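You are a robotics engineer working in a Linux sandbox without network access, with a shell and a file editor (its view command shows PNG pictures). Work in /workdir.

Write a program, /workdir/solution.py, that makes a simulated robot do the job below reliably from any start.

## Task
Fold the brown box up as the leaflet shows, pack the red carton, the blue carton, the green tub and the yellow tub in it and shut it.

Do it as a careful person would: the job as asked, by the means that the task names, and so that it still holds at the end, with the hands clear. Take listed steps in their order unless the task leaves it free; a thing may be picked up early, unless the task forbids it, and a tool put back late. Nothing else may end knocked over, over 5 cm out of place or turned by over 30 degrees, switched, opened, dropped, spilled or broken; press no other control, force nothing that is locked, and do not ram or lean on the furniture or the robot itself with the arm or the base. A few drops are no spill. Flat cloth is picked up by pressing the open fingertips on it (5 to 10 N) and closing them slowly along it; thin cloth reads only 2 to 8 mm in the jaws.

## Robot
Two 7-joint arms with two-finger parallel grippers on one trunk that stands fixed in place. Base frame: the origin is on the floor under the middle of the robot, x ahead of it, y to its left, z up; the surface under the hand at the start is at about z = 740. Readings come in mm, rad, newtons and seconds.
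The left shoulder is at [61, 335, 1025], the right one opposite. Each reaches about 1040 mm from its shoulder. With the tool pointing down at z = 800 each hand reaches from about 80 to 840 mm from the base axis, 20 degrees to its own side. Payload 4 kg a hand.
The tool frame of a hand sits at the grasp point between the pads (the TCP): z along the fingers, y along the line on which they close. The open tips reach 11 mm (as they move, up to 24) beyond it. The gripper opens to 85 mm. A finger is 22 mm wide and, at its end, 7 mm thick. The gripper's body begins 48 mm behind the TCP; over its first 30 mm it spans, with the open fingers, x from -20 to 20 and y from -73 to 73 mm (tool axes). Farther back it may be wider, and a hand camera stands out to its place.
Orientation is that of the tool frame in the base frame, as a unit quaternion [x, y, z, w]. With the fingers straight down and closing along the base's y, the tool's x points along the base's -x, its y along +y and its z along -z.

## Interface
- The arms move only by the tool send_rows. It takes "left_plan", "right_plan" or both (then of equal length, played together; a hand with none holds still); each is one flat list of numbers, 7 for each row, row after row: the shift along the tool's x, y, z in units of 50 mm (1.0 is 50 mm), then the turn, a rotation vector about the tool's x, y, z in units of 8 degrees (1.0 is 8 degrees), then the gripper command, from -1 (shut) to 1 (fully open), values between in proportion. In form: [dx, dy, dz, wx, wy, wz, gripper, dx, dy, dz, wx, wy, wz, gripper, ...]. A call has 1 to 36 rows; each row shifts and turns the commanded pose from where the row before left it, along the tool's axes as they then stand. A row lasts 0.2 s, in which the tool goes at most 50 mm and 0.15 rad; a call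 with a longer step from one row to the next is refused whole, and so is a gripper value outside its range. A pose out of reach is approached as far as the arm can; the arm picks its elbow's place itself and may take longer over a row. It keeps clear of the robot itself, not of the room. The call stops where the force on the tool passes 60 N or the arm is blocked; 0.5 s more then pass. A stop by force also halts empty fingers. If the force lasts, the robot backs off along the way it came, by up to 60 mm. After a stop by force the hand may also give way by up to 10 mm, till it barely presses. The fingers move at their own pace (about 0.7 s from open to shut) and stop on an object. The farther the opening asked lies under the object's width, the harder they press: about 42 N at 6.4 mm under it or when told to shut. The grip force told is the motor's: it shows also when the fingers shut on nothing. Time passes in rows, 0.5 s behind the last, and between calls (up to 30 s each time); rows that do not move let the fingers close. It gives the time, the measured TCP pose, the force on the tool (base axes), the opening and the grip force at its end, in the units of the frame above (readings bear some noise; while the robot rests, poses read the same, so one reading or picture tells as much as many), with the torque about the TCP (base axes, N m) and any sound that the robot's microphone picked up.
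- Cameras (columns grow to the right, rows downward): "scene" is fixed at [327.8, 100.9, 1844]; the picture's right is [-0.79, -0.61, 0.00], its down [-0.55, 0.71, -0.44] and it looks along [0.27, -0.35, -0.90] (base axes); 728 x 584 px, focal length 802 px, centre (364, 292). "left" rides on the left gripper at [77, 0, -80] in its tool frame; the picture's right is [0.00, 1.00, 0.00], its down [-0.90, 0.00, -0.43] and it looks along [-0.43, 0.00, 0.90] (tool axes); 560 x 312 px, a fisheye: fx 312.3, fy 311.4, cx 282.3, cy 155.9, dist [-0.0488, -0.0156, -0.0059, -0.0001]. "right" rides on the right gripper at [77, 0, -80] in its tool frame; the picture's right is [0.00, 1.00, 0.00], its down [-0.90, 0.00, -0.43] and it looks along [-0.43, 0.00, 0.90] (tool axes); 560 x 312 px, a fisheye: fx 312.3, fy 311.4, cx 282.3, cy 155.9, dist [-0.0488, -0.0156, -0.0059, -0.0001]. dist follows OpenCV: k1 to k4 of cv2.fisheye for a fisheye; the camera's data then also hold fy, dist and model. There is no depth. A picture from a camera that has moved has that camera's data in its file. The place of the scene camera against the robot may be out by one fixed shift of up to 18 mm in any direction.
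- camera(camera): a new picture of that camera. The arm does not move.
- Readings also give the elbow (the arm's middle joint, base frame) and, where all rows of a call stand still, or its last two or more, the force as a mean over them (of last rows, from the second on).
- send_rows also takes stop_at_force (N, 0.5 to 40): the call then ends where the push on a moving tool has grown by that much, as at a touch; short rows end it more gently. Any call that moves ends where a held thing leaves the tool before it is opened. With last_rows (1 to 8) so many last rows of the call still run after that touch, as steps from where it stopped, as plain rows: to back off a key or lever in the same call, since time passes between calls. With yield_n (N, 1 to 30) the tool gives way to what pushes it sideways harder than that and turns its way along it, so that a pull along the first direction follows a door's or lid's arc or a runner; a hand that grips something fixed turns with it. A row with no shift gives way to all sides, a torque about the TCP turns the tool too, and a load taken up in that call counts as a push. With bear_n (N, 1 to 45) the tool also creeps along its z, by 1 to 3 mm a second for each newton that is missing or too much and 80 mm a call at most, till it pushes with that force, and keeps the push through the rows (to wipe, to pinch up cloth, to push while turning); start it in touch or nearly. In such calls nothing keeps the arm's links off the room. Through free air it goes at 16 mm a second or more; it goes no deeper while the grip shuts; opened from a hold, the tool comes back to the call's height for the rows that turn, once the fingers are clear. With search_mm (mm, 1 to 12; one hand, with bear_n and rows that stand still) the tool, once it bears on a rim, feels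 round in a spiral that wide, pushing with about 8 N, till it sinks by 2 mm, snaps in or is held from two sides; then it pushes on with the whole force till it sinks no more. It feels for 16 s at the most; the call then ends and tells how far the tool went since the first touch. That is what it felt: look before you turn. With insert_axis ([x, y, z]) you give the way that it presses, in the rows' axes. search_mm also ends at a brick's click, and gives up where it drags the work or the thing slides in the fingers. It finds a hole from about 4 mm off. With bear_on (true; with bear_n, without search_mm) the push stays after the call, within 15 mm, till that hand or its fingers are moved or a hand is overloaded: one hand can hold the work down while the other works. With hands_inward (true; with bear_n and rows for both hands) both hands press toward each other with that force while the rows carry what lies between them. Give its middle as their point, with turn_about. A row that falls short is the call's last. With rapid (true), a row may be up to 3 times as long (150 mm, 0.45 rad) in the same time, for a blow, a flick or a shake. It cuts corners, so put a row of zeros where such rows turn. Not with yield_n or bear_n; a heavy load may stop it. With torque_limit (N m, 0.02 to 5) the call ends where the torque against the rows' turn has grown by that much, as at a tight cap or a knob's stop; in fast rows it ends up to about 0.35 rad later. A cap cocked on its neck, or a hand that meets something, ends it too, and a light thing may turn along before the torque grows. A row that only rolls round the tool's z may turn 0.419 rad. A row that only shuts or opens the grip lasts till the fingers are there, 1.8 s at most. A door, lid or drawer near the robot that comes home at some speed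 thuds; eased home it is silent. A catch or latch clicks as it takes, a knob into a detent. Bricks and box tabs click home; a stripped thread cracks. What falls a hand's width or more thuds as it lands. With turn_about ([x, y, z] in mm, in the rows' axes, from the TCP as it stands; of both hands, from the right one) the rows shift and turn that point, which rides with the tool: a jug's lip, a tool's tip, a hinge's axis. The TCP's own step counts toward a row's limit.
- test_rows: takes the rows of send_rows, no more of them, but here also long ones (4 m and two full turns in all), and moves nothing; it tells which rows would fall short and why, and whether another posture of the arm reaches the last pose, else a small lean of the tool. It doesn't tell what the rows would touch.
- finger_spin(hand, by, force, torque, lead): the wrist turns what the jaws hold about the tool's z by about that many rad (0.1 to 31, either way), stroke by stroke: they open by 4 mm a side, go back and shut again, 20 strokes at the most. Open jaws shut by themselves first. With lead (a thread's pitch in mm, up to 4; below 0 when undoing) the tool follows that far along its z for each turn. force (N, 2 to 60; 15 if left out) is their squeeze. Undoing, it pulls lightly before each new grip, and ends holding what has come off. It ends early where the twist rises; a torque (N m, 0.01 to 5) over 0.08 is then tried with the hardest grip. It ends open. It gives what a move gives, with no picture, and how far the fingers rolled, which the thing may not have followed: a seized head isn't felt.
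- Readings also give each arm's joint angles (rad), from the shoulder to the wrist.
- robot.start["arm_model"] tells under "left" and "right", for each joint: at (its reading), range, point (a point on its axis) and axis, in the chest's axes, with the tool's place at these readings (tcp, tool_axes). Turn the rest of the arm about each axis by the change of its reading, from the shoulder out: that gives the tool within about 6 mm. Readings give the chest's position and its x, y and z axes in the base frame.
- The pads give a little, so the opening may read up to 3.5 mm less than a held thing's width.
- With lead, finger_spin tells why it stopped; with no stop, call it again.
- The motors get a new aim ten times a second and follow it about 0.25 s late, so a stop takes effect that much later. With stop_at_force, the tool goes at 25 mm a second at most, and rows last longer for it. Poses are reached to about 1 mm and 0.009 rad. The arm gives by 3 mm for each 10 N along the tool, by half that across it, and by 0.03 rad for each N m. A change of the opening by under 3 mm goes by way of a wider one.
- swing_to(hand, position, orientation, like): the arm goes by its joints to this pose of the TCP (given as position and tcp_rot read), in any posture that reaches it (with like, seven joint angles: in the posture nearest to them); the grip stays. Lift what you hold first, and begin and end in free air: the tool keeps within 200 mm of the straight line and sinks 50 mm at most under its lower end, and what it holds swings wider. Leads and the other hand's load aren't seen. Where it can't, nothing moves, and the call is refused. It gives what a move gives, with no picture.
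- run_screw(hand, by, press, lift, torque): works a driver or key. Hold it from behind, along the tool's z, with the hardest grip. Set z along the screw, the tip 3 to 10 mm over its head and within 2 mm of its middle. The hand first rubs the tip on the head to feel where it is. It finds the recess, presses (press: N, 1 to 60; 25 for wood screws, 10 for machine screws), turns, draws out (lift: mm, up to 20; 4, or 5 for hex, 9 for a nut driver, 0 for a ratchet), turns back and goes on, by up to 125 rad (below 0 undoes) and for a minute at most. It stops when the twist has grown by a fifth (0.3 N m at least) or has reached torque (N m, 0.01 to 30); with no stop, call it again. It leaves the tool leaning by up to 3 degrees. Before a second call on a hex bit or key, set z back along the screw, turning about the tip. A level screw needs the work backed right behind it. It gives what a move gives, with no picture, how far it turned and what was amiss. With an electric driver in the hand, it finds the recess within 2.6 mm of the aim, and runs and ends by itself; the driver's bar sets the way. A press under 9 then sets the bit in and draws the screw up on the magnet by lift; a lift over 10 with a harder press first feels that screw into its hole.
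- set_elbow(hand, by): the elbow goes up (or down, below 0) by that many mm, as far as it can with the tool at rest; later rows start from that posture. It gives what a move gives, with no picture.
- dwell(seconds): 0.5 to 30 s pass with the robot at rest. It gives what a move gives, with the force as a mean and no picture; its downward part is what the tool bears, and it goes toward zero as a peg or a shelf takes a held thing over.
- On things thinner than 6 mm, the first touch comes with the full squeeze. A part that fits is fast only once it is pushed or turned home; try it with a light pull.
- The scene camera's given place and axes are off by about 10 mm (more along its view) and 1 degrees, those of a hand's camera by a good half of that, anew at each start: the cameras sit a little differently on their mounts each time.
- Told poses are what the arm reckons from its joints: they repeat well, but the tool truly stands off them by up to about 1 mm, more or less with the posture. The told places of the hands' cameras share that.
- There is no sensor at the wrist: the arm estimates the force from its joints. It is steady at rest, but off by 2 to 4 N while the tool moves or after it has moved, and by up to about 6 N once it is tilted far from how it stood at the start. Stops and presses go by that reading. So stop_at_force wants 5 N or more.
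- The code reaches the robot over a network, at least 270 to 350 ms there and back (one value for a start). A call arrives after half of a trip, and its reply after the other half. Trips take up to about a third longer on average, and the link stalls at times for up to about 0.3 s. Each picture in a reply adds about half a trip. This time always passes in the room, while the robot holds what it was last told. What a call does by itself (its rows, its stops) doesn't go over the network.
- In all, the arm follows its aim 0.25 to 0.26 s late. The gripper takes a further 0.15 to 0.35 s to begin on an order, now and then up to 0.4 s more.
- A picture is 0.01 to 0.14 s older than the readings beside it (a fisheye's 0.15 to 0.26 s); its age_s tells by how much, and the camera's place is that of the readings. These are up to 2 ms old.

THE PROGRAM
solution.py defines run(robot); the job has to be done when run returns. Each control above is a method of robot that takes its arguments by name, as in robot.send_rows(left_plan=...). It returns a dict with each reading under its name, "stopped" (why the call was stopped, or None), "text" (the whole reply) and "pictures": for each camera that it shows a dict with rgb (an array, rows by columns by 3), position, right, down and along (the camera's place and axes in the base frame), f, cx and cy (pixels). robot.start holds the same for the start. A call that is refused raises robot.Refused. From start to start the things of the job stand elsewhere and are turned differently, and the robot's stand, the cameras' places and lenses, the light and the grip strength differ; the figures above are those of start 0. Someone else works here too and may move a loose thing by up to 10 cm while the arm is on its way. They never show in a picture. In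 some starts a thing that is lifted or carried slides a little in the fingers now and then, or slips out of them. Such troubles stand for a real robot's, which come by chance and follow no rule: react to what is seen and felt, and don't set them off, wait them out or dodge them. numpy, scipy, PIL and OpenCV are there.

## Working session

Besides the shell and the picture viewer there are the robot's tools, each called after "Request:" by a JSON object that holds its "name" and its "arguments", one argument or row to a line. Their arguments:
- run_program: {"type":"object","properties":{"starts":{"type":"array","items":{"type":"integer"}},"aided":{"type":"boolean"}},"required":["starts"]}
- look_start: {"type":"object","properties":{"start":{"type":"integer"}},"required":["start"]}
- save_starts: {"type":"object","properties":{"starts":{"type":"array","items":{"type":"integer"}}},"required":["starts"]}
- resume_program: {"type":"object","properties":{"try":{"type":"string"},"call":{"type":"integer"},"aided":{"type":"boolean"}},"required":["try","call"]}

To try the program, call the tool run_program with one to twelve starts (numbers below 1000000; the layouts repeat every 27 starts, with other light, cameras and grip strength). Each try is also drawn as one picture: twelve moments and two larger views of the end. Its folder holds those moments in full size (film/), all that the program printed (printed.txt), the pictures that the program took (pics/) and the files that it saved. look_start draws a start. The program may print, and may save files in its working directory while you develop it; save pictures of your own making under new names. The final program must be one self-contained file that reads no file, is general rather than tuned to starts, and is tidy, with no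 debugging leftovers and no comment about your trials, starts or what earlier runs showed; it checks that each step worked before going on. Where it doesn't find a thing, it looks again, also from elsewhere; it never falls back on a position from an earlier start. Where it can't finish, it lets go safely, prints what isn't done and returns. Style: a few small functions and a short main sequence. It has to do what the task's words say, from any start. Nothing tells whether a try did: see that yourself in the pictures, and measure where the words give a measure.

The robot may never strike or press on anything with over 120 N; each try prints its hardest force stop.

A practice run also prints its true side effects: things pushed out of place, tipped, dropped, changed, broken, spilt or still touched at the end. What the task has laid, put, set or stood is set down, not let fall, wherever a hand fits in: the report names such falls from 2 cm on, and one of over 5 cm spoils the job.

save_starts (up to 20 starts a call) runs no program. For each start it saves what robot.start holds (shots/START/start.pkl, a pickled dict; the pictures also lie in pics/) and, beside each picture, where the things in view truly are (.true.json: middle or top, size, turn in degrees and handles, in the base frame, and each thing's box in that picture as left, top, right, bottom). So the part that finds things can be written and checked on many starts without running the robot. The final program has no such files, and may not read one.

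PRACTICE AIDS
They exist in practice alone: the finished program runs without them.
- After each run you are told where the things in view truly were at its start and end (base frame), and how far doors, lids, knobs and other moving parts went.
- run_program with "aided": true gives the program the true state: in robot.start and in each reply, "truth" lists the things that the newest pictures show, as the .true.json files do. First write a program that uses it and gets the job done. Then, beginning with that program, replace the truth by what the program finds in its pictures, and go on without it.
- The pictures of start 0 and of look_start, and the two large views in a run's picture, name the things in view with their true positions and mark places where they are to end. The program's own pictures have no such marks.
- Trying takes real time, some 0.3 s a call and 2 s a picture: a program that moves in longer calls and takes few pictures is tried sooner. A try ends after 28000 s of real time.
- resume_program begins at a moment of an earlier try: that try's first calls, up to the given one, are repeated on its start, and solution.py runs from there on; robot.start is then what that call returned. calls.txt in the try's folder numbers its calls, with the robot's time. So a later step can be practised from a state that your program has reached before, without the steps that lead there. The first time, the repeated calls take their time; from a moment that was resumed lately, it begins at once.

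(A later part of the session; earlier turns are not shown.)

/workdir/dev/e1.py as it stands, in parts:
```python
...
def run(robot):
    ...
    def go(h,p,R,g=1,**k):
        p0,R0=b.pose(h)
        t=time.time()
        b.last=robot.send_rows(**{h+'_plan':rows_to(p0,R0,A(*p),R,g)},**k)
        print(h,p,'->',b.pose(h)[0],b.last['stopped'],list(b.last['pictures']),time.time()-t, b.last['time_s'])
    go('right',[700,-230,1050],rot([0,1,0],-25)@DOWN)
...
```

View /workdir/v/a.png

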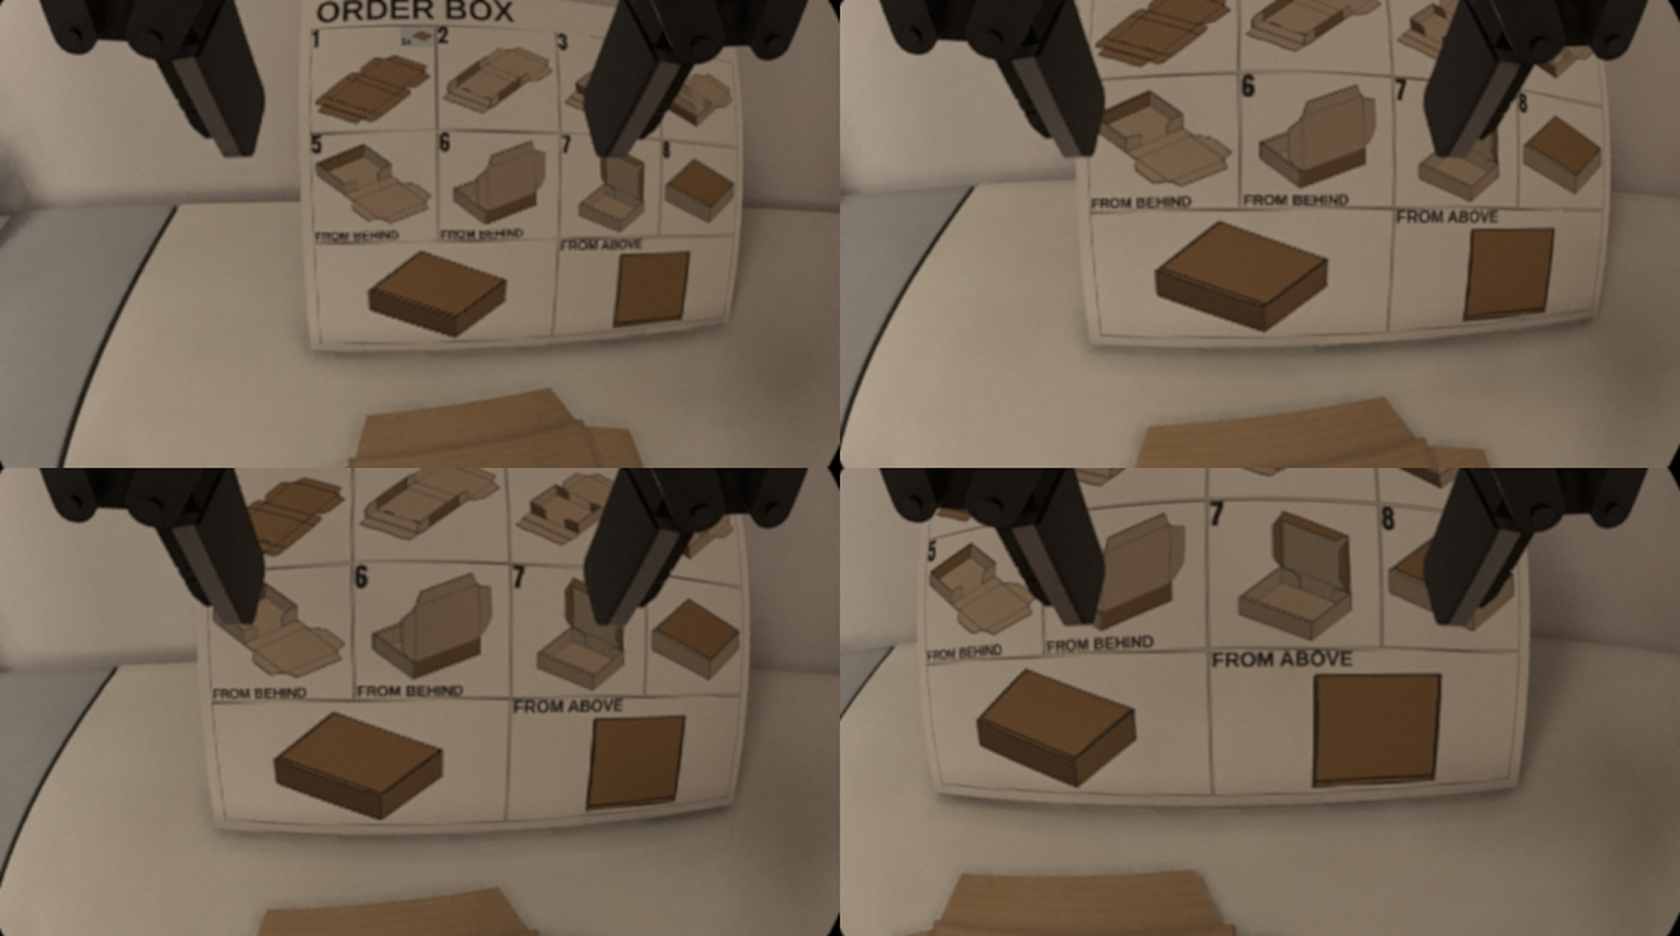

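View /workdir/v/b.png

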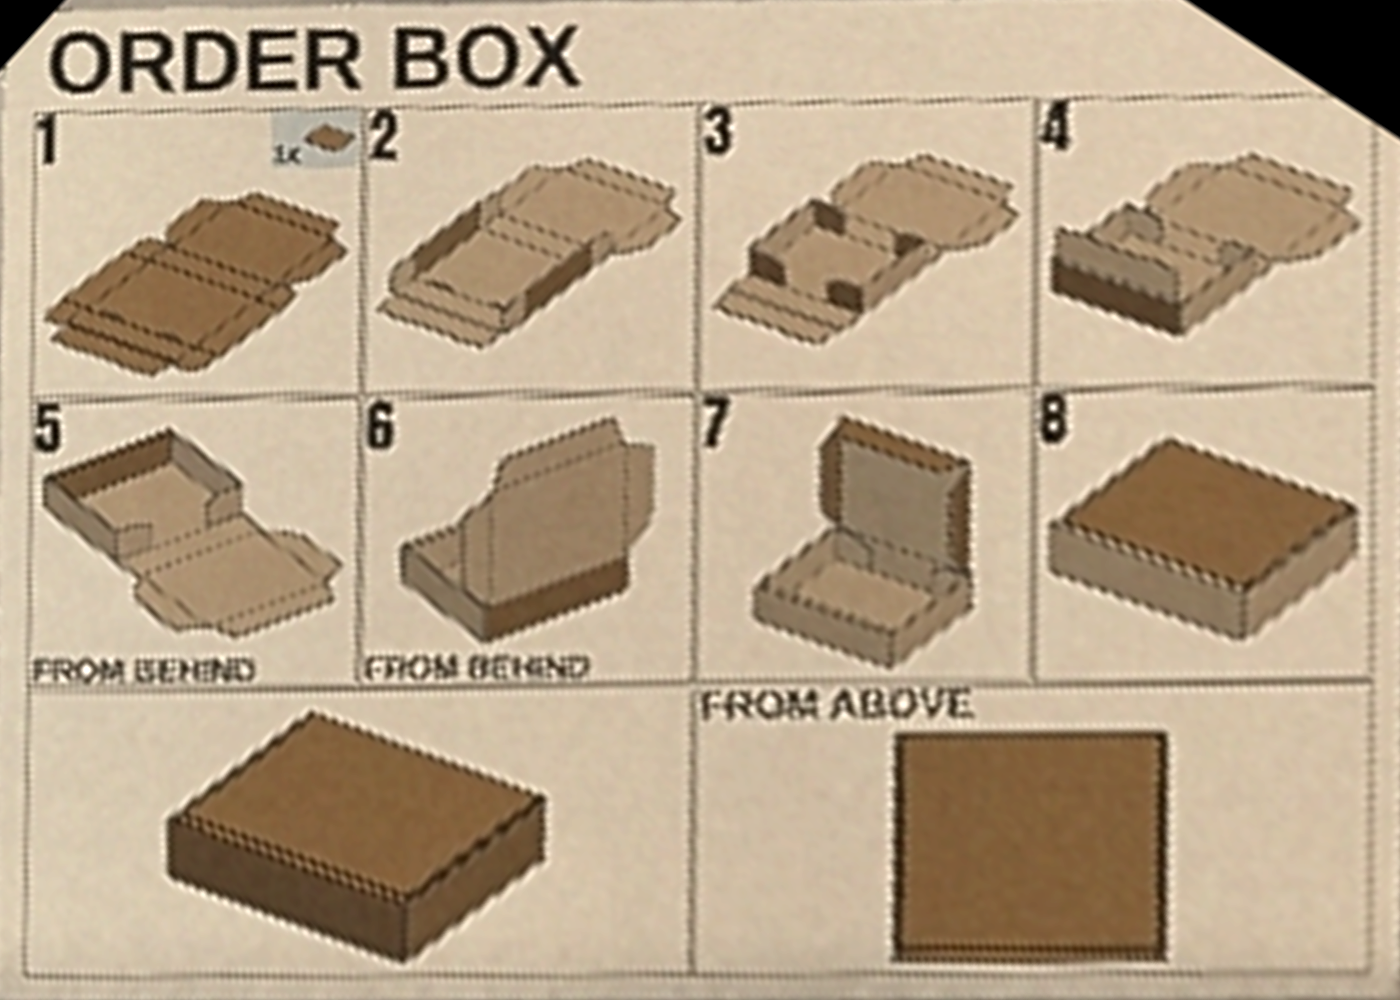

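```bash
cd /workdir; cat > dev/geo.py <<'E'
import json,pickle,numpy as np,cv2,glob
def truth(s):
    T={}
    for c in ['scene','left','right']:
        for t in json.load(open(f'/workdir/shots/{s}/pics/000_{c}.true.json'))['things']: T[t['name']]=t
    return T
def project(cam,P):
    d=np.asarray(P,float)-np.asarray(cam['position'])
    x,y,z=d@np.asarray(cam['right']),d@np.asarray(cam['down']),d@np.asarray(cam['along'])
    if cam.get('model')=='fisheye':
        r=np.hypot(x,y)+1e-9; th=np.arctan2(r,z); k=cam['dist']
        td=th*(1+k[0]*th**2+k[1]*th**4+k[2]*th**6+k[3]*th**8)
        return np.stack([cam['cx']+cam['f']*td*x/r,cam['cy']+cam['fy']*td*y/r],-1)
    return np.stack([cam['cx']+cam['f']*x/z,cam['cy']+cam['f']*y/z],-1)
def loadpic(path):
    cam=json.load(open(path.replace('.png','.json'))); cam['rgb']=cv2.imread(path)[:,:,::-1].copy(); return cam
E
python3 - <<'E'
import sys; sys.path.insert(0,'/workdir/dev')
from geo import *
from collections import defaultdict
np.set_printoptions(precision=1,suppress=True)
acc=defaultdict(lambda: defaultdict(list))
for s in range(27):
    T=truth(s); b=T['brown box']; a=np.radians(b['yaw'])
    # refine yaw
    R=np.array([[np.cos(a),-np.sin(a),0],[np.sin(a),np.cos(a),0],[0,0,1]])
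    for n,t in T.items():
        if 'box' in n:
            for k in ('centre','pivot','top'):
                if k in t: acc[n][k].append(R.T@(np.array(t[k])-b['centre']))
            if 'handles' in t: acc[n]['h'].append(R.T@(np.array(t['handles'][0])-b['centre']))
            if 'axis' in t: acc[n]['axis'].append(R.T@np.array(t['axis']))
for n in acc:
    print(n,{k:(np.mean(v,0),len(v)) for k,v in acc[n].items()})
E
```

```text
brown box {'centre': (array([0., 0., 0.]), 27)}
brown box inside {'top': (array([-0.1,  1.6,  2. ]), 27)}
brown box right front ear {'centre': (array([ 118.8, -106.9,    0. ]), 26), 'pivot': (array([119.6, -78.5,   0. ]), 26), 'h': (array([ 114.6, -129.2,    0. ]), 26), 'axis': (array([-1., -0.,  0.]), 26)}
brown box right side {'centre': (array([119.1,  -0.1,   0. ]), 26), 'pivot': (array([96.5, -0.3,  0. ]), 26), 'axis': (array([ 0., -1.,  0.]), 26)}
brown box front wall {'centre': (array([  -0.2, -104.4,    0. ]), 25), 'pivot': (array([ -0.1, -81.7,   0. ]), 25), 'axis': (array([-1., -0.,  0.]), 25)}
brown box wall top {'centre': (array([  -0.1, -130.3,    0. ]), 24), 'pivot': (array([  -0.3, -126.7,    0. ]), 24), 'axis': (array([-1., -0.,  0.]), 24)}
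brown box inner wall {'centre': (array([  -0.1, -155.7,    0. ]), 24), 'pivot': (array([  -0.3, -133.5,    0. ]), 24), 'h': (array([  -0.3, -169.8,    0. ]), 24), 'axis': (array([-1., -0.,  0.]), 24)}
brown box right back ear {'centre': (array([118.9, 103.4,   0. ]), 22), 'pivot': (array([119.8,  77.9,   0. ]), 22), 'h': (array([114.9, 122.4,   0. ]), 22), 'axis': (array([ 1., -0.,  0.]), 22)}
brown box back wall {'centre': (array([  0. , 104.1,   0. ]), 17), 'pivot': (array([-0.1, 81.4,  0. ]), 17), 'axis': (array([ 1., -0.,  0.]), 17)}
brown box left lid wing {'centre': (array([-109.2,  206. ,    0. ]), 8), 'pivot': (array([-92.1, 203.5,   0. ]), 8), 'h': (array([-121.1,  216.5,    0. ]), 8), 'axis': (array([-0.,  1.,  0.]), 8)}
brown box right lid wing {'centre': (array([109.6, 206. ,   0. ]), 10), 'pivot': (array([ 92.5, 203.3,   0. ]), 10), 'h': (array([121.4, 215.9,   0. ]), 10), 'axis': (array([-0., -1.,  0.]), 10)}
brown box lid flap {'centre': (array([  1.6, 297.9,   0. ]), 3), 'pivot': (array([  1.6, 279.4,   0. ]), 3), 'h': (array([  1.9, 308.3,   0. ]), 3), 'axis': (array([ 1., -0.,  0.]), 3)}
brown box left side {'centre': (array([-119.3,    0.1,    0. ]), 20), 'pivot': (array([-96.6,   0.1,   0. ]), 20), 'axis': (array([-0.,  1.,  0.]), 20)}
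brown box left back ear {'centre': (array([-119. ,  103.7,    0. ]), 18), 'pivot': (array([-119.7,   78. ,    0. ]), 18), 'h': (array([-109.9,  122.6,    0. ]), 18), 'axis': (array([1., 0., 0.]), 18)}
brown box left front ear {'centre': (array([-119.3, -106.8,    0. ]), 18), 'pivot': (array([-120. ,  -78.2,    0. ]), 18), 'h': (array([-110., -129.,    0.]), 18), 'axis': (array([-1., -0.,  0.]), 18)}
brown box lid {'centre': (array([  1.4, 203. ,   0. ]), 2), 'pivot': (array([  1.1, 126.9,   0. ]), 2), 'axis': (array([ 1., -0.,  0.]), 2)}
```

```bash
cd /workdir; python3 - <<'E'
import sys; sys.path.insert(0,'/workdir/dev')
from geo import *
# rectified mean of all scene pictures in the blank's frame, aligned by ECC
S=3.0
us=np.arange(-170,170,1/S); vs=np.arange(340,-210,-1/S)
U,V=np.meshgrid(us,vs)
ref=None; out=[]
for s in [10,0,2,3,6,12,13,14,16,17,18,19,22,23,25,26,5,24]:
    T=truth(s); b=T['brown box']; a=np.radians(b['yaw'])
    P=np.stack([b['centre'][0]+U*np.cos(a)-V*np.sin(a),b['centre'][1]+U*np.sin(a)+V*np.cos(a),743+0*U],-1)
    cam=pickle.load(open(f'shots/{s}/start.pkl','rb'))['pictures']['scene']
    m=project(cam,P).astype(np.float32)
    im=cv2.remap(cam['rgb'],m[...,0],m[...,1],cv2.INTER_CUBIC).astype(np.float32)
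    g=cv2.GaussianBlur((im[...,0]-im[...,2])/(im.sum(2)+1),(0,0),3); g=np.clip(g,0.08,0.2)
    if ref is None: ref=g; W=np.eye(3,dtype=np.float32)
    else:
        W=np.eye(2,3,dtype=np.float32)
        _,W=cv2.findTransformECC(cv2.GaussianBlur(ref,(0,0),15),cv2.GaussianBlur(g,(0,0),15),W,cv2.MOTION_AFFINE,(3,60,1e-5))
        W=np.vstack([W,[0,0,1]]).astype(np.float32)
        _,W=cv2.findTransformECC(ref,g,W,cv2.MOTION_HOMOGRAPHY,(3,60,1e-6))
    out.append((W,im))
Wm=np.mean([w/w[2,2] for w,_ in out],0)
ims=[cv2.warpPerspective(im,W@np.linalg.inv(Wm),im.shape[1::-1],flags=cv2.INTER_CUBIC|cv2.WARP_INVERSE_MAP) for W,im in out]
ims=[i/np.median(i[700:1200,400:600].reshape(-1,3),0)*[170,130,85] for i in ims]
M=np.clip(np.median(ims,0),0,255).astype(np.uint8)[:,:,::-1].copy()
cv2.imwrite('v/blank_raw.png',M)
for u in range(-160,161,20):
    x=int((u+170)*S); cv2.line(M,(x,0),(x,12),(0,0,255),1); cv2.putText(M,str(u),(x-14,26),0,0.4,(0,0,255),1)
for v in range(-200,331,20):
    y=int((340-v)*S); cv2.line(M,(0,y),(12,y),(0,0,255),1); cv2.putText(M,str(v),(14,y+4),0,0.4,(0,0,255),1)
    for u in range(-160,161,20): cv2.circle(M,(int((u+170)*S),y),1,(255,0,0),-1)
cv2.imwrite('v/blank.png',M)
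E
```

```text
(no output)
```

View /workdir/v/blank.png

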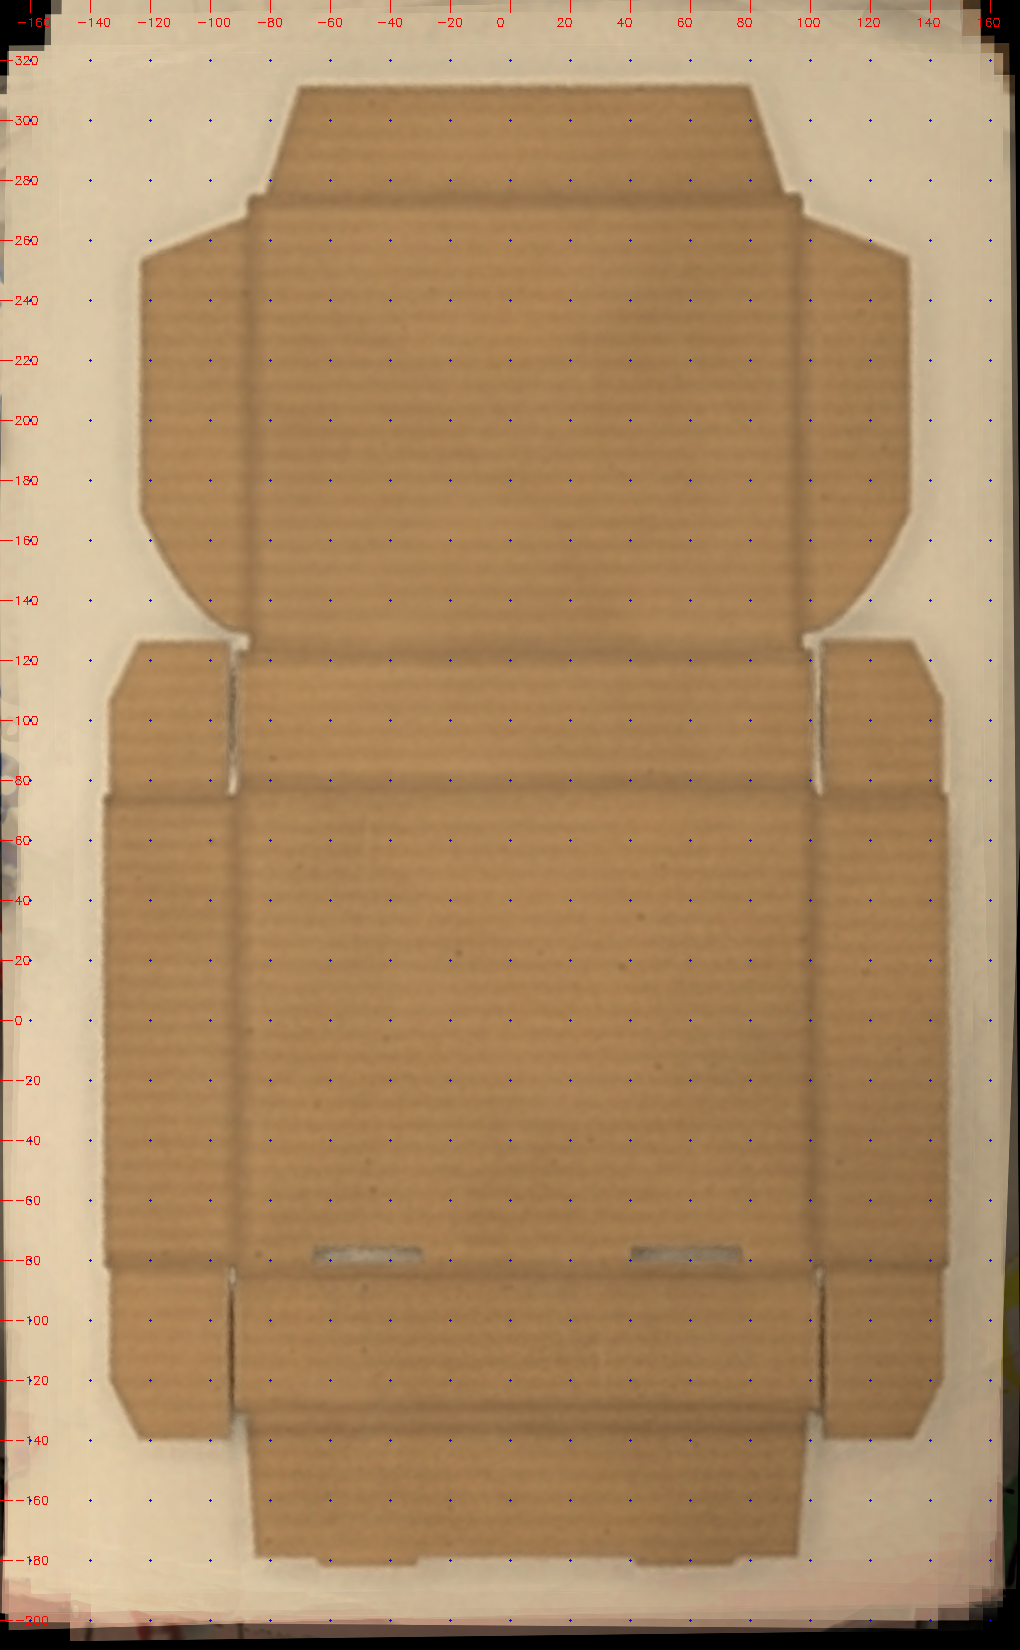

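```bash
cd /workdir/dev && cat > lib0.py <<'E'
import numpy as np, cv2, time, pickle
from scipy.spatial.transform import Rotation as Rot
np.set_printoptions(precision=1, suppress=True, linewidth=160)
HANDS=('left','right')
def A(*v): return np.array(v, float)
def unit(v): v=np.asarray(v,float); return v/np.linalg.norm(v)
def frame(z, y):
    z=unit(z); y=unit(np.asarray(y,float)-z*np.dot(y,z)); return np.column_stack([np.cross(y,z),y,z])
def rot(axis, deg): return Rot.from_rotvec(unit(axis)*np.radians(deg)).as_matrix()
X,Y,Z=np.eye(3)
DOWN=frame([0,0,-1],[0,1,0])
def sind(a): return np.sin(np.radians(a))
def cosd(a): return np.cos(np.radians(a))
def reach(w): return 11+np.sqrt(57.15**2-(w/2-4.9)**2)-43.04
class Bot:
    def __init__(s, robot):
        s.r=robot; s.last=robot.start; s.T={}
        s.width={h: 85. if robot.start[h+'_grip_width']>80 else (0. if robot.start[h+'_grip_width']<5 else robot.start[h+'_grip_width']) for h in HANDS}
        s.note(robot.start); s.n=0
    def note(s,r):
        for t in r.get('truth',[]) or []: s.T[t['name'].replace('brown box ','')]=t
    def pose(s,h):
        return np.array(s.last[h+'_position'],float), Rot.from_quat(s.last[h+'_tcp_rot']).as_matrix()
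    def force(s,h): return np.array(s.last[h+'_force'])
    def plan(s,ways,step=40,ang=0.13):
        cur={h:s.pose(h)+(s.width[h],) for h in ways}; rows={h:[] for h in ways}
        for k in range(max(len(w) for w in ways.values())):
            seg={}; n=1
            for h,w in ways.items():
                p0,R0,g0=cur[h]; p1,R1,g1=w[min(k,len(w)-1)]
                rv=Rot.from_matrix(R0.T@R1).as_rotvec(); seg[h]=(p0,R0,np.asarray(p1,float)-p0,rv,g1); cur[h]=(np.asarray(p1,float),R1,g1)
                n=int(max(n,np.ceil(np.linalg.norm(p1-p0)/step),np.ceil(np.linalg.norm(rv)/ang)))
            for h,(p0,R0,d,rv,g) in seg.items():
                for i in range(n):
                    Ri=R0@Rot.from_rotvec(rv*i/n).as_matrix()
                    rows[h].append([*(Ri.T@d/n/50),*(np.degrees(rv/n)/8),g/42.5-1])
        return rows
    def move(s,left=None,right=None,step=40,ang=0.13,tag='',**k):
        ways={h:(w if isinstance(w,list) else [w]) for h,w in (('left',left),('right',right)) if w is not None}
        rows=s.plan(ways,step,ang); n=len(next(iter(rows.values())))
        for i in range(0,n,36):
            s.last=s.r.send_rows(**{h+'_plan':[float(x) for r in rows[h][i:i+36] for x in r] for h in rows},**k); s.n+=1
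            if s.last['stopped']: break
        for h,w in ways.items(): s.width[h]=w[-1][2]
        msg=f'#{s.n} t={s.last["time_s"]} {tag}'
        for h in HANDS:
            if h in ways:
                p,R=s.pose(h); msg+=f' | {h[0]} err {p-ways[h][-1][0]} {np.degrees(Rot.from_matrix(R.T@ways[h][-1][1]).magnitude()):.1f}d w{s.last[h+"_grip_width"]}'
            msg+=f' F{h[0]}{s.force(h)}'
        extra=[l for l in s.last['text'].split('\n') if not l.startswith(('time_s','left_','right_','chest','truth','right joints','left joints'))]
        print(msg,s.last['stopped'] or '',' '.join(extra))
        return s.last
    def see(s,*cams,show=None):
        seen={}
        for c in cams or ('scene',):
            r=s.r.camera(camera=c); s.n+=1; s.note(r)
            for t in r.get('truth',[]): seen[t['name'].replace('brown box ','')]=t
        print(f'#{s.n} seen:',{n:t['now'] for n,t in seen.items() if 'now' in t and (t['now'] or show)}, (seen['brown box']['centre'],seen['brown box']['yaw'],seen['brown box']['tilt']) if 'brown box' in seen else '')
    def boxframe(s):
        b=s.T['brown box']; s.B=rot(Z,b['yaw']); s.O=A(b['centre'][0],b['centre'][1],740)
    def P(s,u,v,w): return s.O+s.B@A(u,v,w)
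    def D(s,u,v,w): return s.B@A(u,v,w)
def tip(p,R,w=0): return (np.asarray(p,float)-R[:,2]*reach(w),R,w)
E
cat > e2.py <<'E'
def run(robot):
    b=Bot(robot); b.boxframe(); P,D=b.P,b.D
    Rr=frame(-Z,D(-1,0,0))
    Rl=frame(D(sind(35),0,-cosd(35)),D(-1,0,0))
    b.move(left=[tip(P(-60,0,200),Rl),tip(P(-60,0,20),Rl)],right=tip(P(170,0,20),Rr))
    for w in (85,60,40,20,0):
        b.move(right=tip(P(190,60,8),Rr,w))
        b.move(right=tip(P(190,60,-8),Rr,w),step=2,stop_at_force=6)
        print('touch',w,b.pose('right')[0],b.pose('right')[0][2]-reach(w))
        b.last=robot.dwell(seconds=0.5); b.n+=1; print(b.force('right'),b.pose('right')[0])
    p,R=b.pose('right')
    b.move(right=(p-3*Z,R,0)); print(b.pose('right')[0])
    for i in range(2):
        b.last=robot.send_rows(right_plan=[0,0,0,0,0,0,-1]*2); b.n+=1; print(b.force('right'),b.pose('right')[0])
    b.move(right=tip(P(160,0,8),Rr))
    b.move(left=tip(P(-60,0,-5),Rl),step=2,stop_at_force=8)
    b.last=robot.send_rows(left_plan=[0,0,0,0,0,0,-1]*5,bear_n=20,bear_on=True); b.n+=1; print(b.last['text'])
    z0=p[2]-reach(0)-740
    b.move(right=tip(P(155,0,z0+1.0),Rr),step=3)
    b.move(right=tip(P(140,0,z0+1.0),Rr),step=2,stop_at_force=7)
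    p,R=b.pose('right'); u0=(b.B.T@(p-b.O))[0]; print('u0',u0)
    b.see('scene')
    b.move(right=[tip(P(u0-1.5-45*(1-cosd(a)),0,z0+1+45*sind(a)),Rr) for a in (0,5,10,15,20,25,30)],step=4)
    b.see('scene','right')
    b.move(right=[tip(P(96.5+7+45*cosd(30)-3,0,12),Rr),tip(P(96.5+9,0,20),Rr)],step=4)
    b.see('scene','right')
    b.move(right=[tip(P(160,0,20),Rr)],step=10)
    b.see('scene','right')
E
cat lib0.py e2.py > ../solution.py
```

```text
(no output)
```

Request:
{"name": "run_program", "arguments": {
  "starts": [0],
  "aided": true
}}

```text
start 0: the program ran to its end; ended at 79 s after 37 calls; force stops 0; side effects: ox box is still touched; picture: runs/004_start0/film.png
truly, at the start (base frame, mm): brown box middle [587.0, -235.0, 741.0], turned -82.0 degrees; red carton middle [726.0, 82.0, 756.0], turned -54.0 degrees; brown box inside top [589.0, -235.0, 743.0], turned -82.0 degrees; blue carton middle [640.0, -41.0, 756.0], turned 77.0 degrees; green tub middle [454.0, -489.0, 756.0], turned 27.0 degrees; yellow tub middle [631.0, -500.0, 756.0], turned 78.0 degrees; brown box right front ear middle [499.0, -368.0, 741.0], turned to -0.0 degrees (shut 90.0, open 0.0); brown box right side middle [605.0, -353.0, 741.0], turned to 0.0 degrees (shut 90.0, open 0.0); pivot pin middle [707.0, 462.0, 749.0], turned -90.0 degrees; brown box front wall middle [484.0, -250.0, 741.0], turned to -0.0 degrees (shut 90.0, open 0.0); brown box wall top middle [458.0, -254.0, 741.0], turned to -0.0 degrees (shut 90.0, open 0.0); brown box inner wall middle [433.0, -258.0, 741.0], turned to 0.0 degrees (shut 90.0, open 0.0); ball knob middle [715.0, 392.0, 754.0], turned -90.0 degrees; brown box right back ear middle [707.0, -337.0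, 741.0], turned to 0.0 degrees (shut 90.0, open 0.0); red lever middle [775.0, 517.0, 756.0], turned -93.0 degrees; brown box back wall middle [690.0, -220.0, 741.0], turned to -0.0 degrees (shut 90.0, open 0.0)
truly, at the end (base frame, mm): brown box middle [591.0, -241.0, 741.0], turned -81.0 degrees; red carton middle [726.0, 82.0, 756.0], turned -54.0 degrees; brown box inside top [593.0, -241.0, 743.0], turned -81.0 degrees; blue carton middle [640.0, -41.0, 756.0], turned 77.0 degrees; green tub middle [454.0, -489.0, 756.0], turned 27.0 degrees; yellow tub middle [631.0, -500.0, 756.0], turned 78.0 degrees; brown box left side middle [573.0, -123.0, 741.0], turned to 0.1 degrees (shut 90.0, open 0.0); brown box right side middle [609.0, -359.0, 742.0], turned to 0.0 degrees (shut 90.0, open 0.0); brown box left back ear middle [676.0, -108.0, 742.0], turned to 0.1 degrees (shut 90.0, open 0.0); brown box right front ear middle [503.0, -375.0, 742.0], turned to 0.0 degrees (shut 90.0, open 0.0); brown box left front ear middle [468.0, -140.0, 742.0], turned to 0.0 degrees (shut 90.0, open 0.0); brown box right back ear middle [711.0, -343.0, 742.0], turned to 0.1 degrees (shut 90.0, open 0.0); brown box back wall middle [694.0, -226.0, 741.0], turned to 0.1 degrees (shut 90.0, open 0.0); brown box front wall middle [488.0, -257.0, 742.0], turned to 0.0 degrees (shut 90.0, open 0.0); brown box wall top middle [462.0, -261.0, 742.0], turned to -0.0 degrees (shut 90.0, open 0.0); brown box inner wall middle [437.0, -265.0, 742.0], turned to -0.0 degrees (shut 90.0, open 0.0)
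truly, parts that move: brown box right front ear turns from 90 (shut) to 0 (open) degrees: -0 at the start, -0 to -0 on the way, 0 at the end; brown box right side turns from 90 (shut) to 0 (open) degrees: 0 at the start, 0 to 0.1 on the way, 0 at the end; brown box front wall turns from 90 (shut) to 0 (open) degrees: -0 at the start, -0 to -0 on the way, 0 at the end; brown box wall top turns from 90 (shut) to 0 (open) degrees: -0 at the start, -0 to -0 on the way, -0 at the end; brown box inner wall turns from 90 (shut) to 0 (open) degrees: 0 at the start, 0 to 0 on the way, -0 at the end; brown box right back ear turns from 90 (shut) to 0 (open) degrees: 0 at the start, 0 to 0.1 on the way, 0.1 at the end; brown box back wall turns from 90 (shut) to 0 (open) degrees: -0 at the start, -0 to 0.1 on the way, 0.1 at the end; brown box left side turns from 90 (shut) to 0 (open) degrees: 0 at the start, 0 to 0.1 on the way, 0.1 at the end
 err [0. 0. 3.] 0.1d w0.0 Fr[-2.4  1.   4.8]  
[ 673.1 -415.2  763.5]
[-2.5  1.3  5.1] [ 673.1 -415.2  763.5]
[-2.6  0.9  5.1] [ 673.1 -415.2  763.5]
#20 t=35.3  Fl[ 0.7 -0.8  2. ] | r err [-0.2  0.1 -2.8] 0.4d w0.0 Fr[0.1 1.1 1. ]  
#24 t=62.0  | l err [1.3 2.1 9.7] 0.6d w0.0 Fl[ 2.2 -1.   3.5] Fr[-0.4  0.3  0.8] stopped in row 9 (left hand): the force on the tool changed by as much as was asked; the commanded pose now lies on the row's line, as far along as the tool got stopped in row 9 (left hand): the force on the tool changed by as much as was asked; the commanded pose now lies on the row's line, as far along as the tool got
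time_s: 63.8
left_position: [580.5, -163.8, 763.8]
left_tcp_rot: [-0.068, 0.949, -0.307, 0.02]
left_force: [-0.7, 5.8, 17.1]
left_mean force: [-0.48, 4.53, 14.12]
left_still pressing with: 20
left_wrist_torque: [-0.08, 0.46, -0.09]
left_grip_width: 0.0
left_finger_force: 33.8
left_joint angles: [1.089, 1.358, 1.216, 1.333, -1.911, 1.356, -2.958]
left_elbow: [259.0, -31.1, 1108.1]
right_position: [609.1, -393.7, 770.2]
right_tcp_rot: [-0.072, 0.997, 0.0, 0.0]
right_force: [-0.9, -0.1, 0.3]
right_mean force: [-0.71, 0.09, 0.38]
right_wrist_torque: [0.01, -0.09, -0.07]
right_grip_width: 0.0
right_finger_force: 29.7
right_joint angles: [0.286, 0.983, 0.754, 1.468, -0.749, 0.993, -2.335]
right_elbow: [400.0, -237.0, 1255.0]
left joints allow a turn about the tool's z of: [6.283, -0.175]
chest position: [-0.3, 0.1, 1024.7]
chest axes: [[1.0, 0.0, 0.0004], [0.0, 1.0, -0.0002], [-0.0004, 0.0002, 1.0]]
#26 t=65.2  Fl[-0.3  6.8 19.4] | r err [-0.5  0.1 -0.1] 0.3d w0.0 Fr[-0.6 -0.6  0.6]  
#27 t=67.7  Fl[ 0.2  5.9 19.3] | r err [ 1.6 -0.1  1.9] 0.3d w0.0 Fr[ 0.3 -2.1  3.2]  
u0 140.2867335647132
#28 seen: {'left side': 0.1, 'right back ear': 0.1, 'left back ear': 0.1, 'back wall': 0.1} ([591.0, -241.0, 741.0], -81.0, 0)
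#29 t=70.5  Fl[ 0.   6.  19.6] | r err [-0.8  0.1 -1.7] 0.3d w0.0 Fr[0.6 0.8 0. ]  
#31 seen: {'left side': 0.1, 'left back ear': 0.1, 'right back ear': 0.1, 'back wall': 0.1} ([591.0, -241.0, 741.0], -81.0, 0)
#32 t=74.8  Fl[ 0.1  5.6 19.4] | r err [0.4 0.5 0.3] 0.3d w0.0 Fr[ 0.1  1.7 -0.5]  
#34 seen: {'left side': 0.1, 'left back ear': 0.1, 'right back ear': 0.1, 'back wall': 0.1} ([591.0, -241.0, 741.0], -81.0, 0)
#35 t=77.7  Fl[ 0.2  5.8 19.1] | r err [-0.6 -0.2 -0.7] 0.2d w0.0 Fr[0.4 1.  0.6]  
#37 seen: {'left side': 0.1, 'left back ear': 0.1, 'right back ear': 0.1, 'back wall': 0.1} ([591.0, -241.0, 741.0], -81.0, 0)
```

```bash
cd /workdir; head -n 36 runs/004_start0/printed.txt | cut -c1-260; ls runs/004_start0/pics/*png
```

```text
#1 t=4.2  | l err [-10.5  82.2 191.6] 4.5d w0.0 Fl[ 1.3 -0.5  1.5] | r err [-12.1  -1.8  34.6] 1.0d w0.0 Fr[-0.3  0.3  1.1]  left hand out of reach, approached as far as the arm can: row 15 (row 15: joint 7 at its end (1 is at the shoulder); short by 5.0 mm an
#2 t=5.7  Fl[ 1.  -1.2  2.2] | r err [-0.6  0.1 -0.4] 0.4d w85.1 Fr[-0.2  2.7 -0.4]  
#3 t=8.2  Fl[ 1.3 -1.1  1.3] | r err [0.  0.  7.3] 0.3d w85.1 Fr[0.1 1.2 0.6] stopped in row 8 (right hand): the force on the tool changed by as much as was asked; the commanded pose now lies on the row's line, as far along as the tool got stopped in row 8 (ri
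touch 85 [ 672.9 -414.8  750.3] 739.300918922449
[0.1 1.1 0. ] [ 673.1 -414.8  750.4]
#5 t=11.0  Fl[ 1.3 -1.2  0.9] | r err [-0.2  0.2 -0.2] 0.3d w60.4 Fr[-0.4  1.8  0.4]  
#6 t=13.3  Fl[ 1.5 -1.2  1.3] | r err [0.1 0.1 7.2] 0.2d w60.4 Fr[-0.3  0.3  1.1] stopped in row 8 (right hand): the force on the tool changed by as much as was asked; the commanded pose now lies on the row's line, as far along as the tool got stopped in row 8
touch 60 [ 673.  -414.7  758.5] 739.1969138052649
[-0.1  0.3  0.4] [ 673.2 -414.7  758.6]
#8 t=16.2  Fl[ 0.9 -1.7  1.4] | r err [-0.9  0.1 -0.6] 0.2d w40.3 Fr[ 0.   1.1 -0.5]  
#9 t=18.6  Fl[ 0.2 -1.1  1.8] | r err [-0.2  0.1  6.6] 0.3d w40.3 Fr[-0.6  1.1  0.5] stopped in row 8 (right hand): the force on the tool changed by as much as was asked; the commanded pose now lies on the row's line, as far along as the tool got stopped in ro
touch 40 [ 672.7 -414.7  761.7] 738.6209243546302
[-0.3  1.   0. ] [ 672.9 -414.6  761.8]
#11 t=21.5  Fl[ 0.7 -0.9  1.5] | r err [-0.1 -0.4 -0.1] 0.5d w20.5 Fr[-0.3  1.6 -0.2]  
#12 t=23.9  Fl[ 0.3 -1.1  2.3] | r err [-0.2 -0.2  6.8] 0.2d w20.5 Fr[-1.2  1.5  0.6] stopped in row 8 (right hand): the force on the tool changed by as much as was asked; the commanded pose now lies on the row's line, as far along as the tool got stopped in r
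touch 20 [ 672.7 -415.   763.7] 738.8180139137785
[-1.3  1.   0.1] [ 672.9 -415.1  763.8]
#14 t=26.7  Fl[ 0.5 -1.1  1.8] | r err [-0.5 -0.2 -0.5] 0.2d w0.0 Fr[-1.   0.6 -1. ]  
#15 t=29.3  Fl[ 0.8 -0.8  2.1] | r err [ 0.  -0.4  6.6] 0.2d w0.0 Fr[-1.5  0.7  1.1] stopped in row 8 (right hand): the force on the tool changed by as much as was asked; the commanded pose now lies on the row's line, as far along as the tool got stopped in ro
touch 0 [ 672.9 -415.2  763.5] 738.6004487197168
[-1.   0.7  0.4] [ 673.1 -415.2  763.5]
#17 t=31.6  Fl[ 0.9 -0.8  2.3] | r err [0. 0. 3.] 0.1d w0.0 Fr[-2.4  1.   4.8]  
[ 673.1 -415.2  763.5]
[-2.5  1.3  5.1] [ 673.1 -415.2  763.5]
[-2.6  0.9  5.1] [ 673.1 -415.2  763.5]
#20 t=35.3  Fl[ 0.7 -0.8  2. ] | r err [-0.2  0.1 -2.8] 0.4d w0.0 Fr[0.1 1.1 1. ]  
#24 t=62.0  | l err [1.3 2.1 9.7] 0.6d w0.0 Fl[ 2.2 -1.   3.5] Fr[-0.4  0.3  0.8] stopped in row 9 (left hand): the force on the tool changed by as much as was asked; the commanded pose now lies on the row's line, as far along as the tool got stopped in row 9 
time_s: 63.8
left_position: [580.5, -163.8, 763.8]
left_tcp_rot: [-0.068, 0.949, -0.307, 0.02]
left_force: [-0.7, 5.8, 17.1]
left_mean force: [-0.48, 4.53, 14.12]
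left_still pressing with: 20
left_wrist_torque: [-0.08, 0.46, -0.09]
left_grip_width: 0.0
left_finger_force: 33.8
runs/004_start0/pics/000_left.png
runs/004_start0/pics/000_right.png
runs/004_start0/pics/000_scene.png
runs/004_start0/pics/038_scene.png
runs/004_start0/pics/040_scene.png
runs/004_start0/pics/041_right.png
runs/004_start0/pics/043_scene.png
runs/004_start0/pics/044_right.png
runs/004_start0/pics/046_scene.png
runs/004_start0/pics/047_right.png
```

View /workdir/runs/004_start0/film.png

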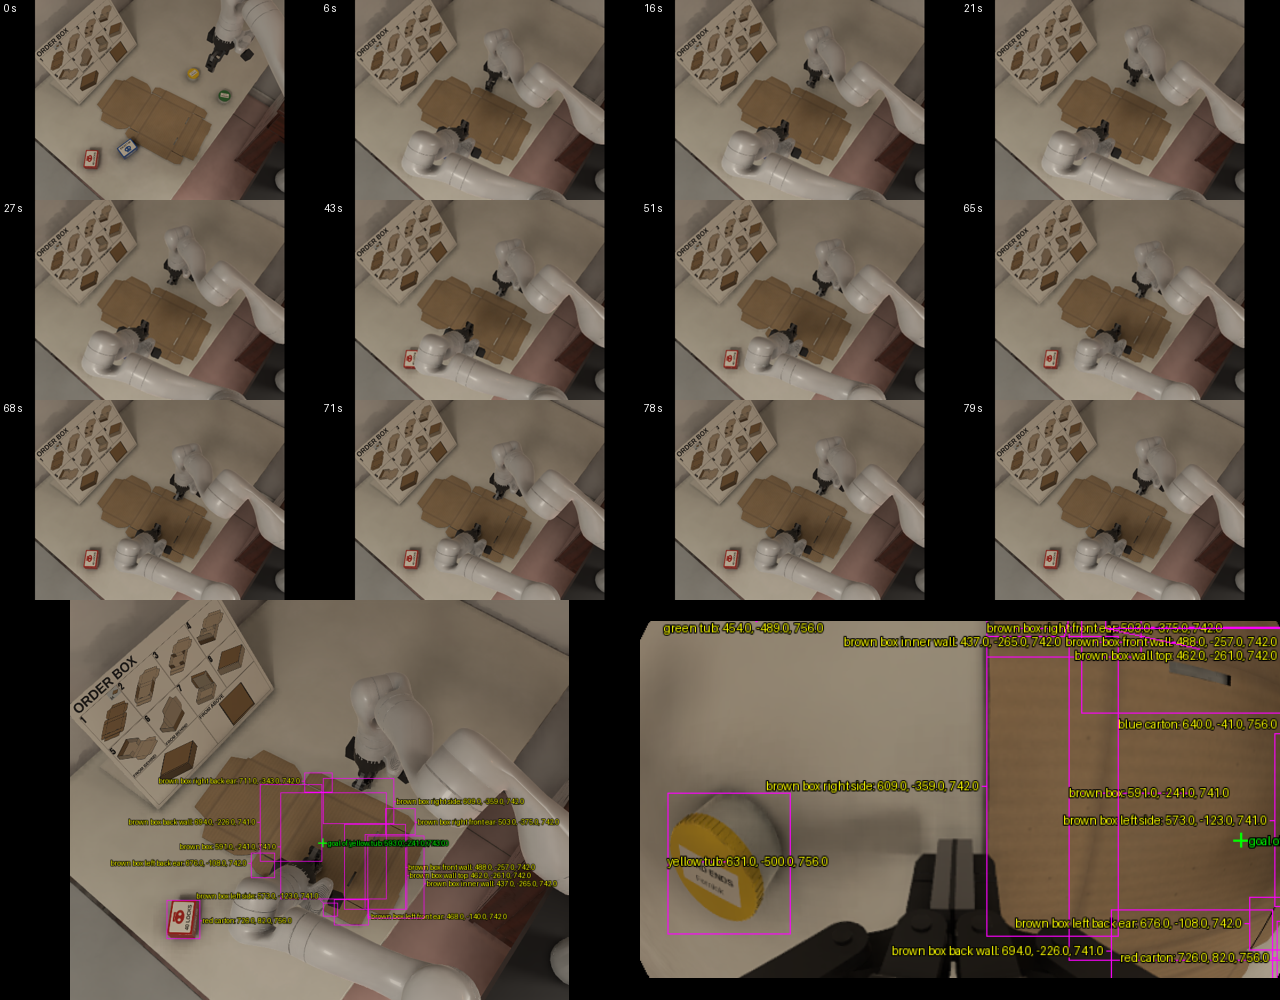

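```bash
cd /workdir/dev && python3 - <<'E'
s=open('lib0.py').read()
s=s.replace("def reach(w): return 11+np.sqrt(57.15**2-(w/2-4.9)**2)-43.04","def reach(w): return float(np.interp(w,[0,10,20,40,60,72,85],[23.6,23.9,23.7,21.9,18.4,15,10.3]))")
s=s.replace("s.note(robot.start); s.n=0","s.note(robot.start); s.n=0; s.cmd={h:s.pose(h) for h in HANDS}")
s=s.replace("cur={h:s.pose(h)+(s.width[h],) for h in ways}","cur={h:s.cmd[h]+(s.width[h],) for h in ways}")
s=s.replace("""        for h,w in ways.items(): s.width[h]=w[-1][2]
""","""        odd=s.last['stopped'] or 'out of reach' in s.last['text'] or 'bear_n' in k
        for h,w in ways.items():
            s.width[h]=w[-1][2]; s.cmd[h]=s.pose(h) if odd else (np.asarray(w[-1][0],float),w[-1][1])
""")
s=s.replace("print(msg,s.last['stopped'] or '',' '.join(extra))","print(msg,' '.join(extra)[:200].replace('the force on the tool changed by as much as was asked; the commanded pose now lies on the row\\'s line, as far along as the tool got','touch'))")
s=s.replace("    def boxframe(s):","    def sync(s,*hs):\n        for h in hs or HANDS: s.cmd[h]=s.pose(h)\n    def loc(s,h):\n        p,R=s.pose(h); return s.B.T@(p+R[:,2]*reach(s.width[h])-s.O)\n    def boxframe(s):")
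open('lib0.py','w').write(s)
E
cat > e3.py <<'E'
def run(robot):
    b=Bot(robot); b.boxframe(); P,D=b.P,b.D
    Rr=frame(-Z,D(-1,0,0))
    Rl=frame(D(sind(25),0,-cosd(25)),D(0,-1,0))
    b.move(left=(A(500,100,1000),frame(D(sind(25),0,-cosd(25)),D(-1,-1,0)),0),right=tip(P(160,0,20),Rr))
    b.move(left=[tip(P(-60,-20,100),Rl),tip(P(-60,-20,12),Rl)])
    print(b.last['left_joint angles'])
    b.move(left=tip(P(-60,-20,-5),Rl),step=2,stop_at_force=8)
    p,R=b.cmd['left']; b.move(left=(p-8*Z,R,0),step=2)
    b.see('scene','right'); b.boxframe()
    b.move(right=tip(P(156,0,-5),Rr),step=2,stop_at_force=6)
    z0=b.loc('right')[2]; print(z0)
    for u in range(151,142,-1):
        b.move(right=tip(P(u,0,z0-0.5),Rr)); print(b.loc('right'))
    for dz in (1,2,3,5,8,12):
        b.move(right=tip(P(143-45+np.sqrt(45**2-dz**2),0,z0+dz),Rr)); print(b.loc('right'))
        if dz>4: b.see('right')
E
cat lib0.py e3.py > ../solution.py
```

```text
(no output)
```

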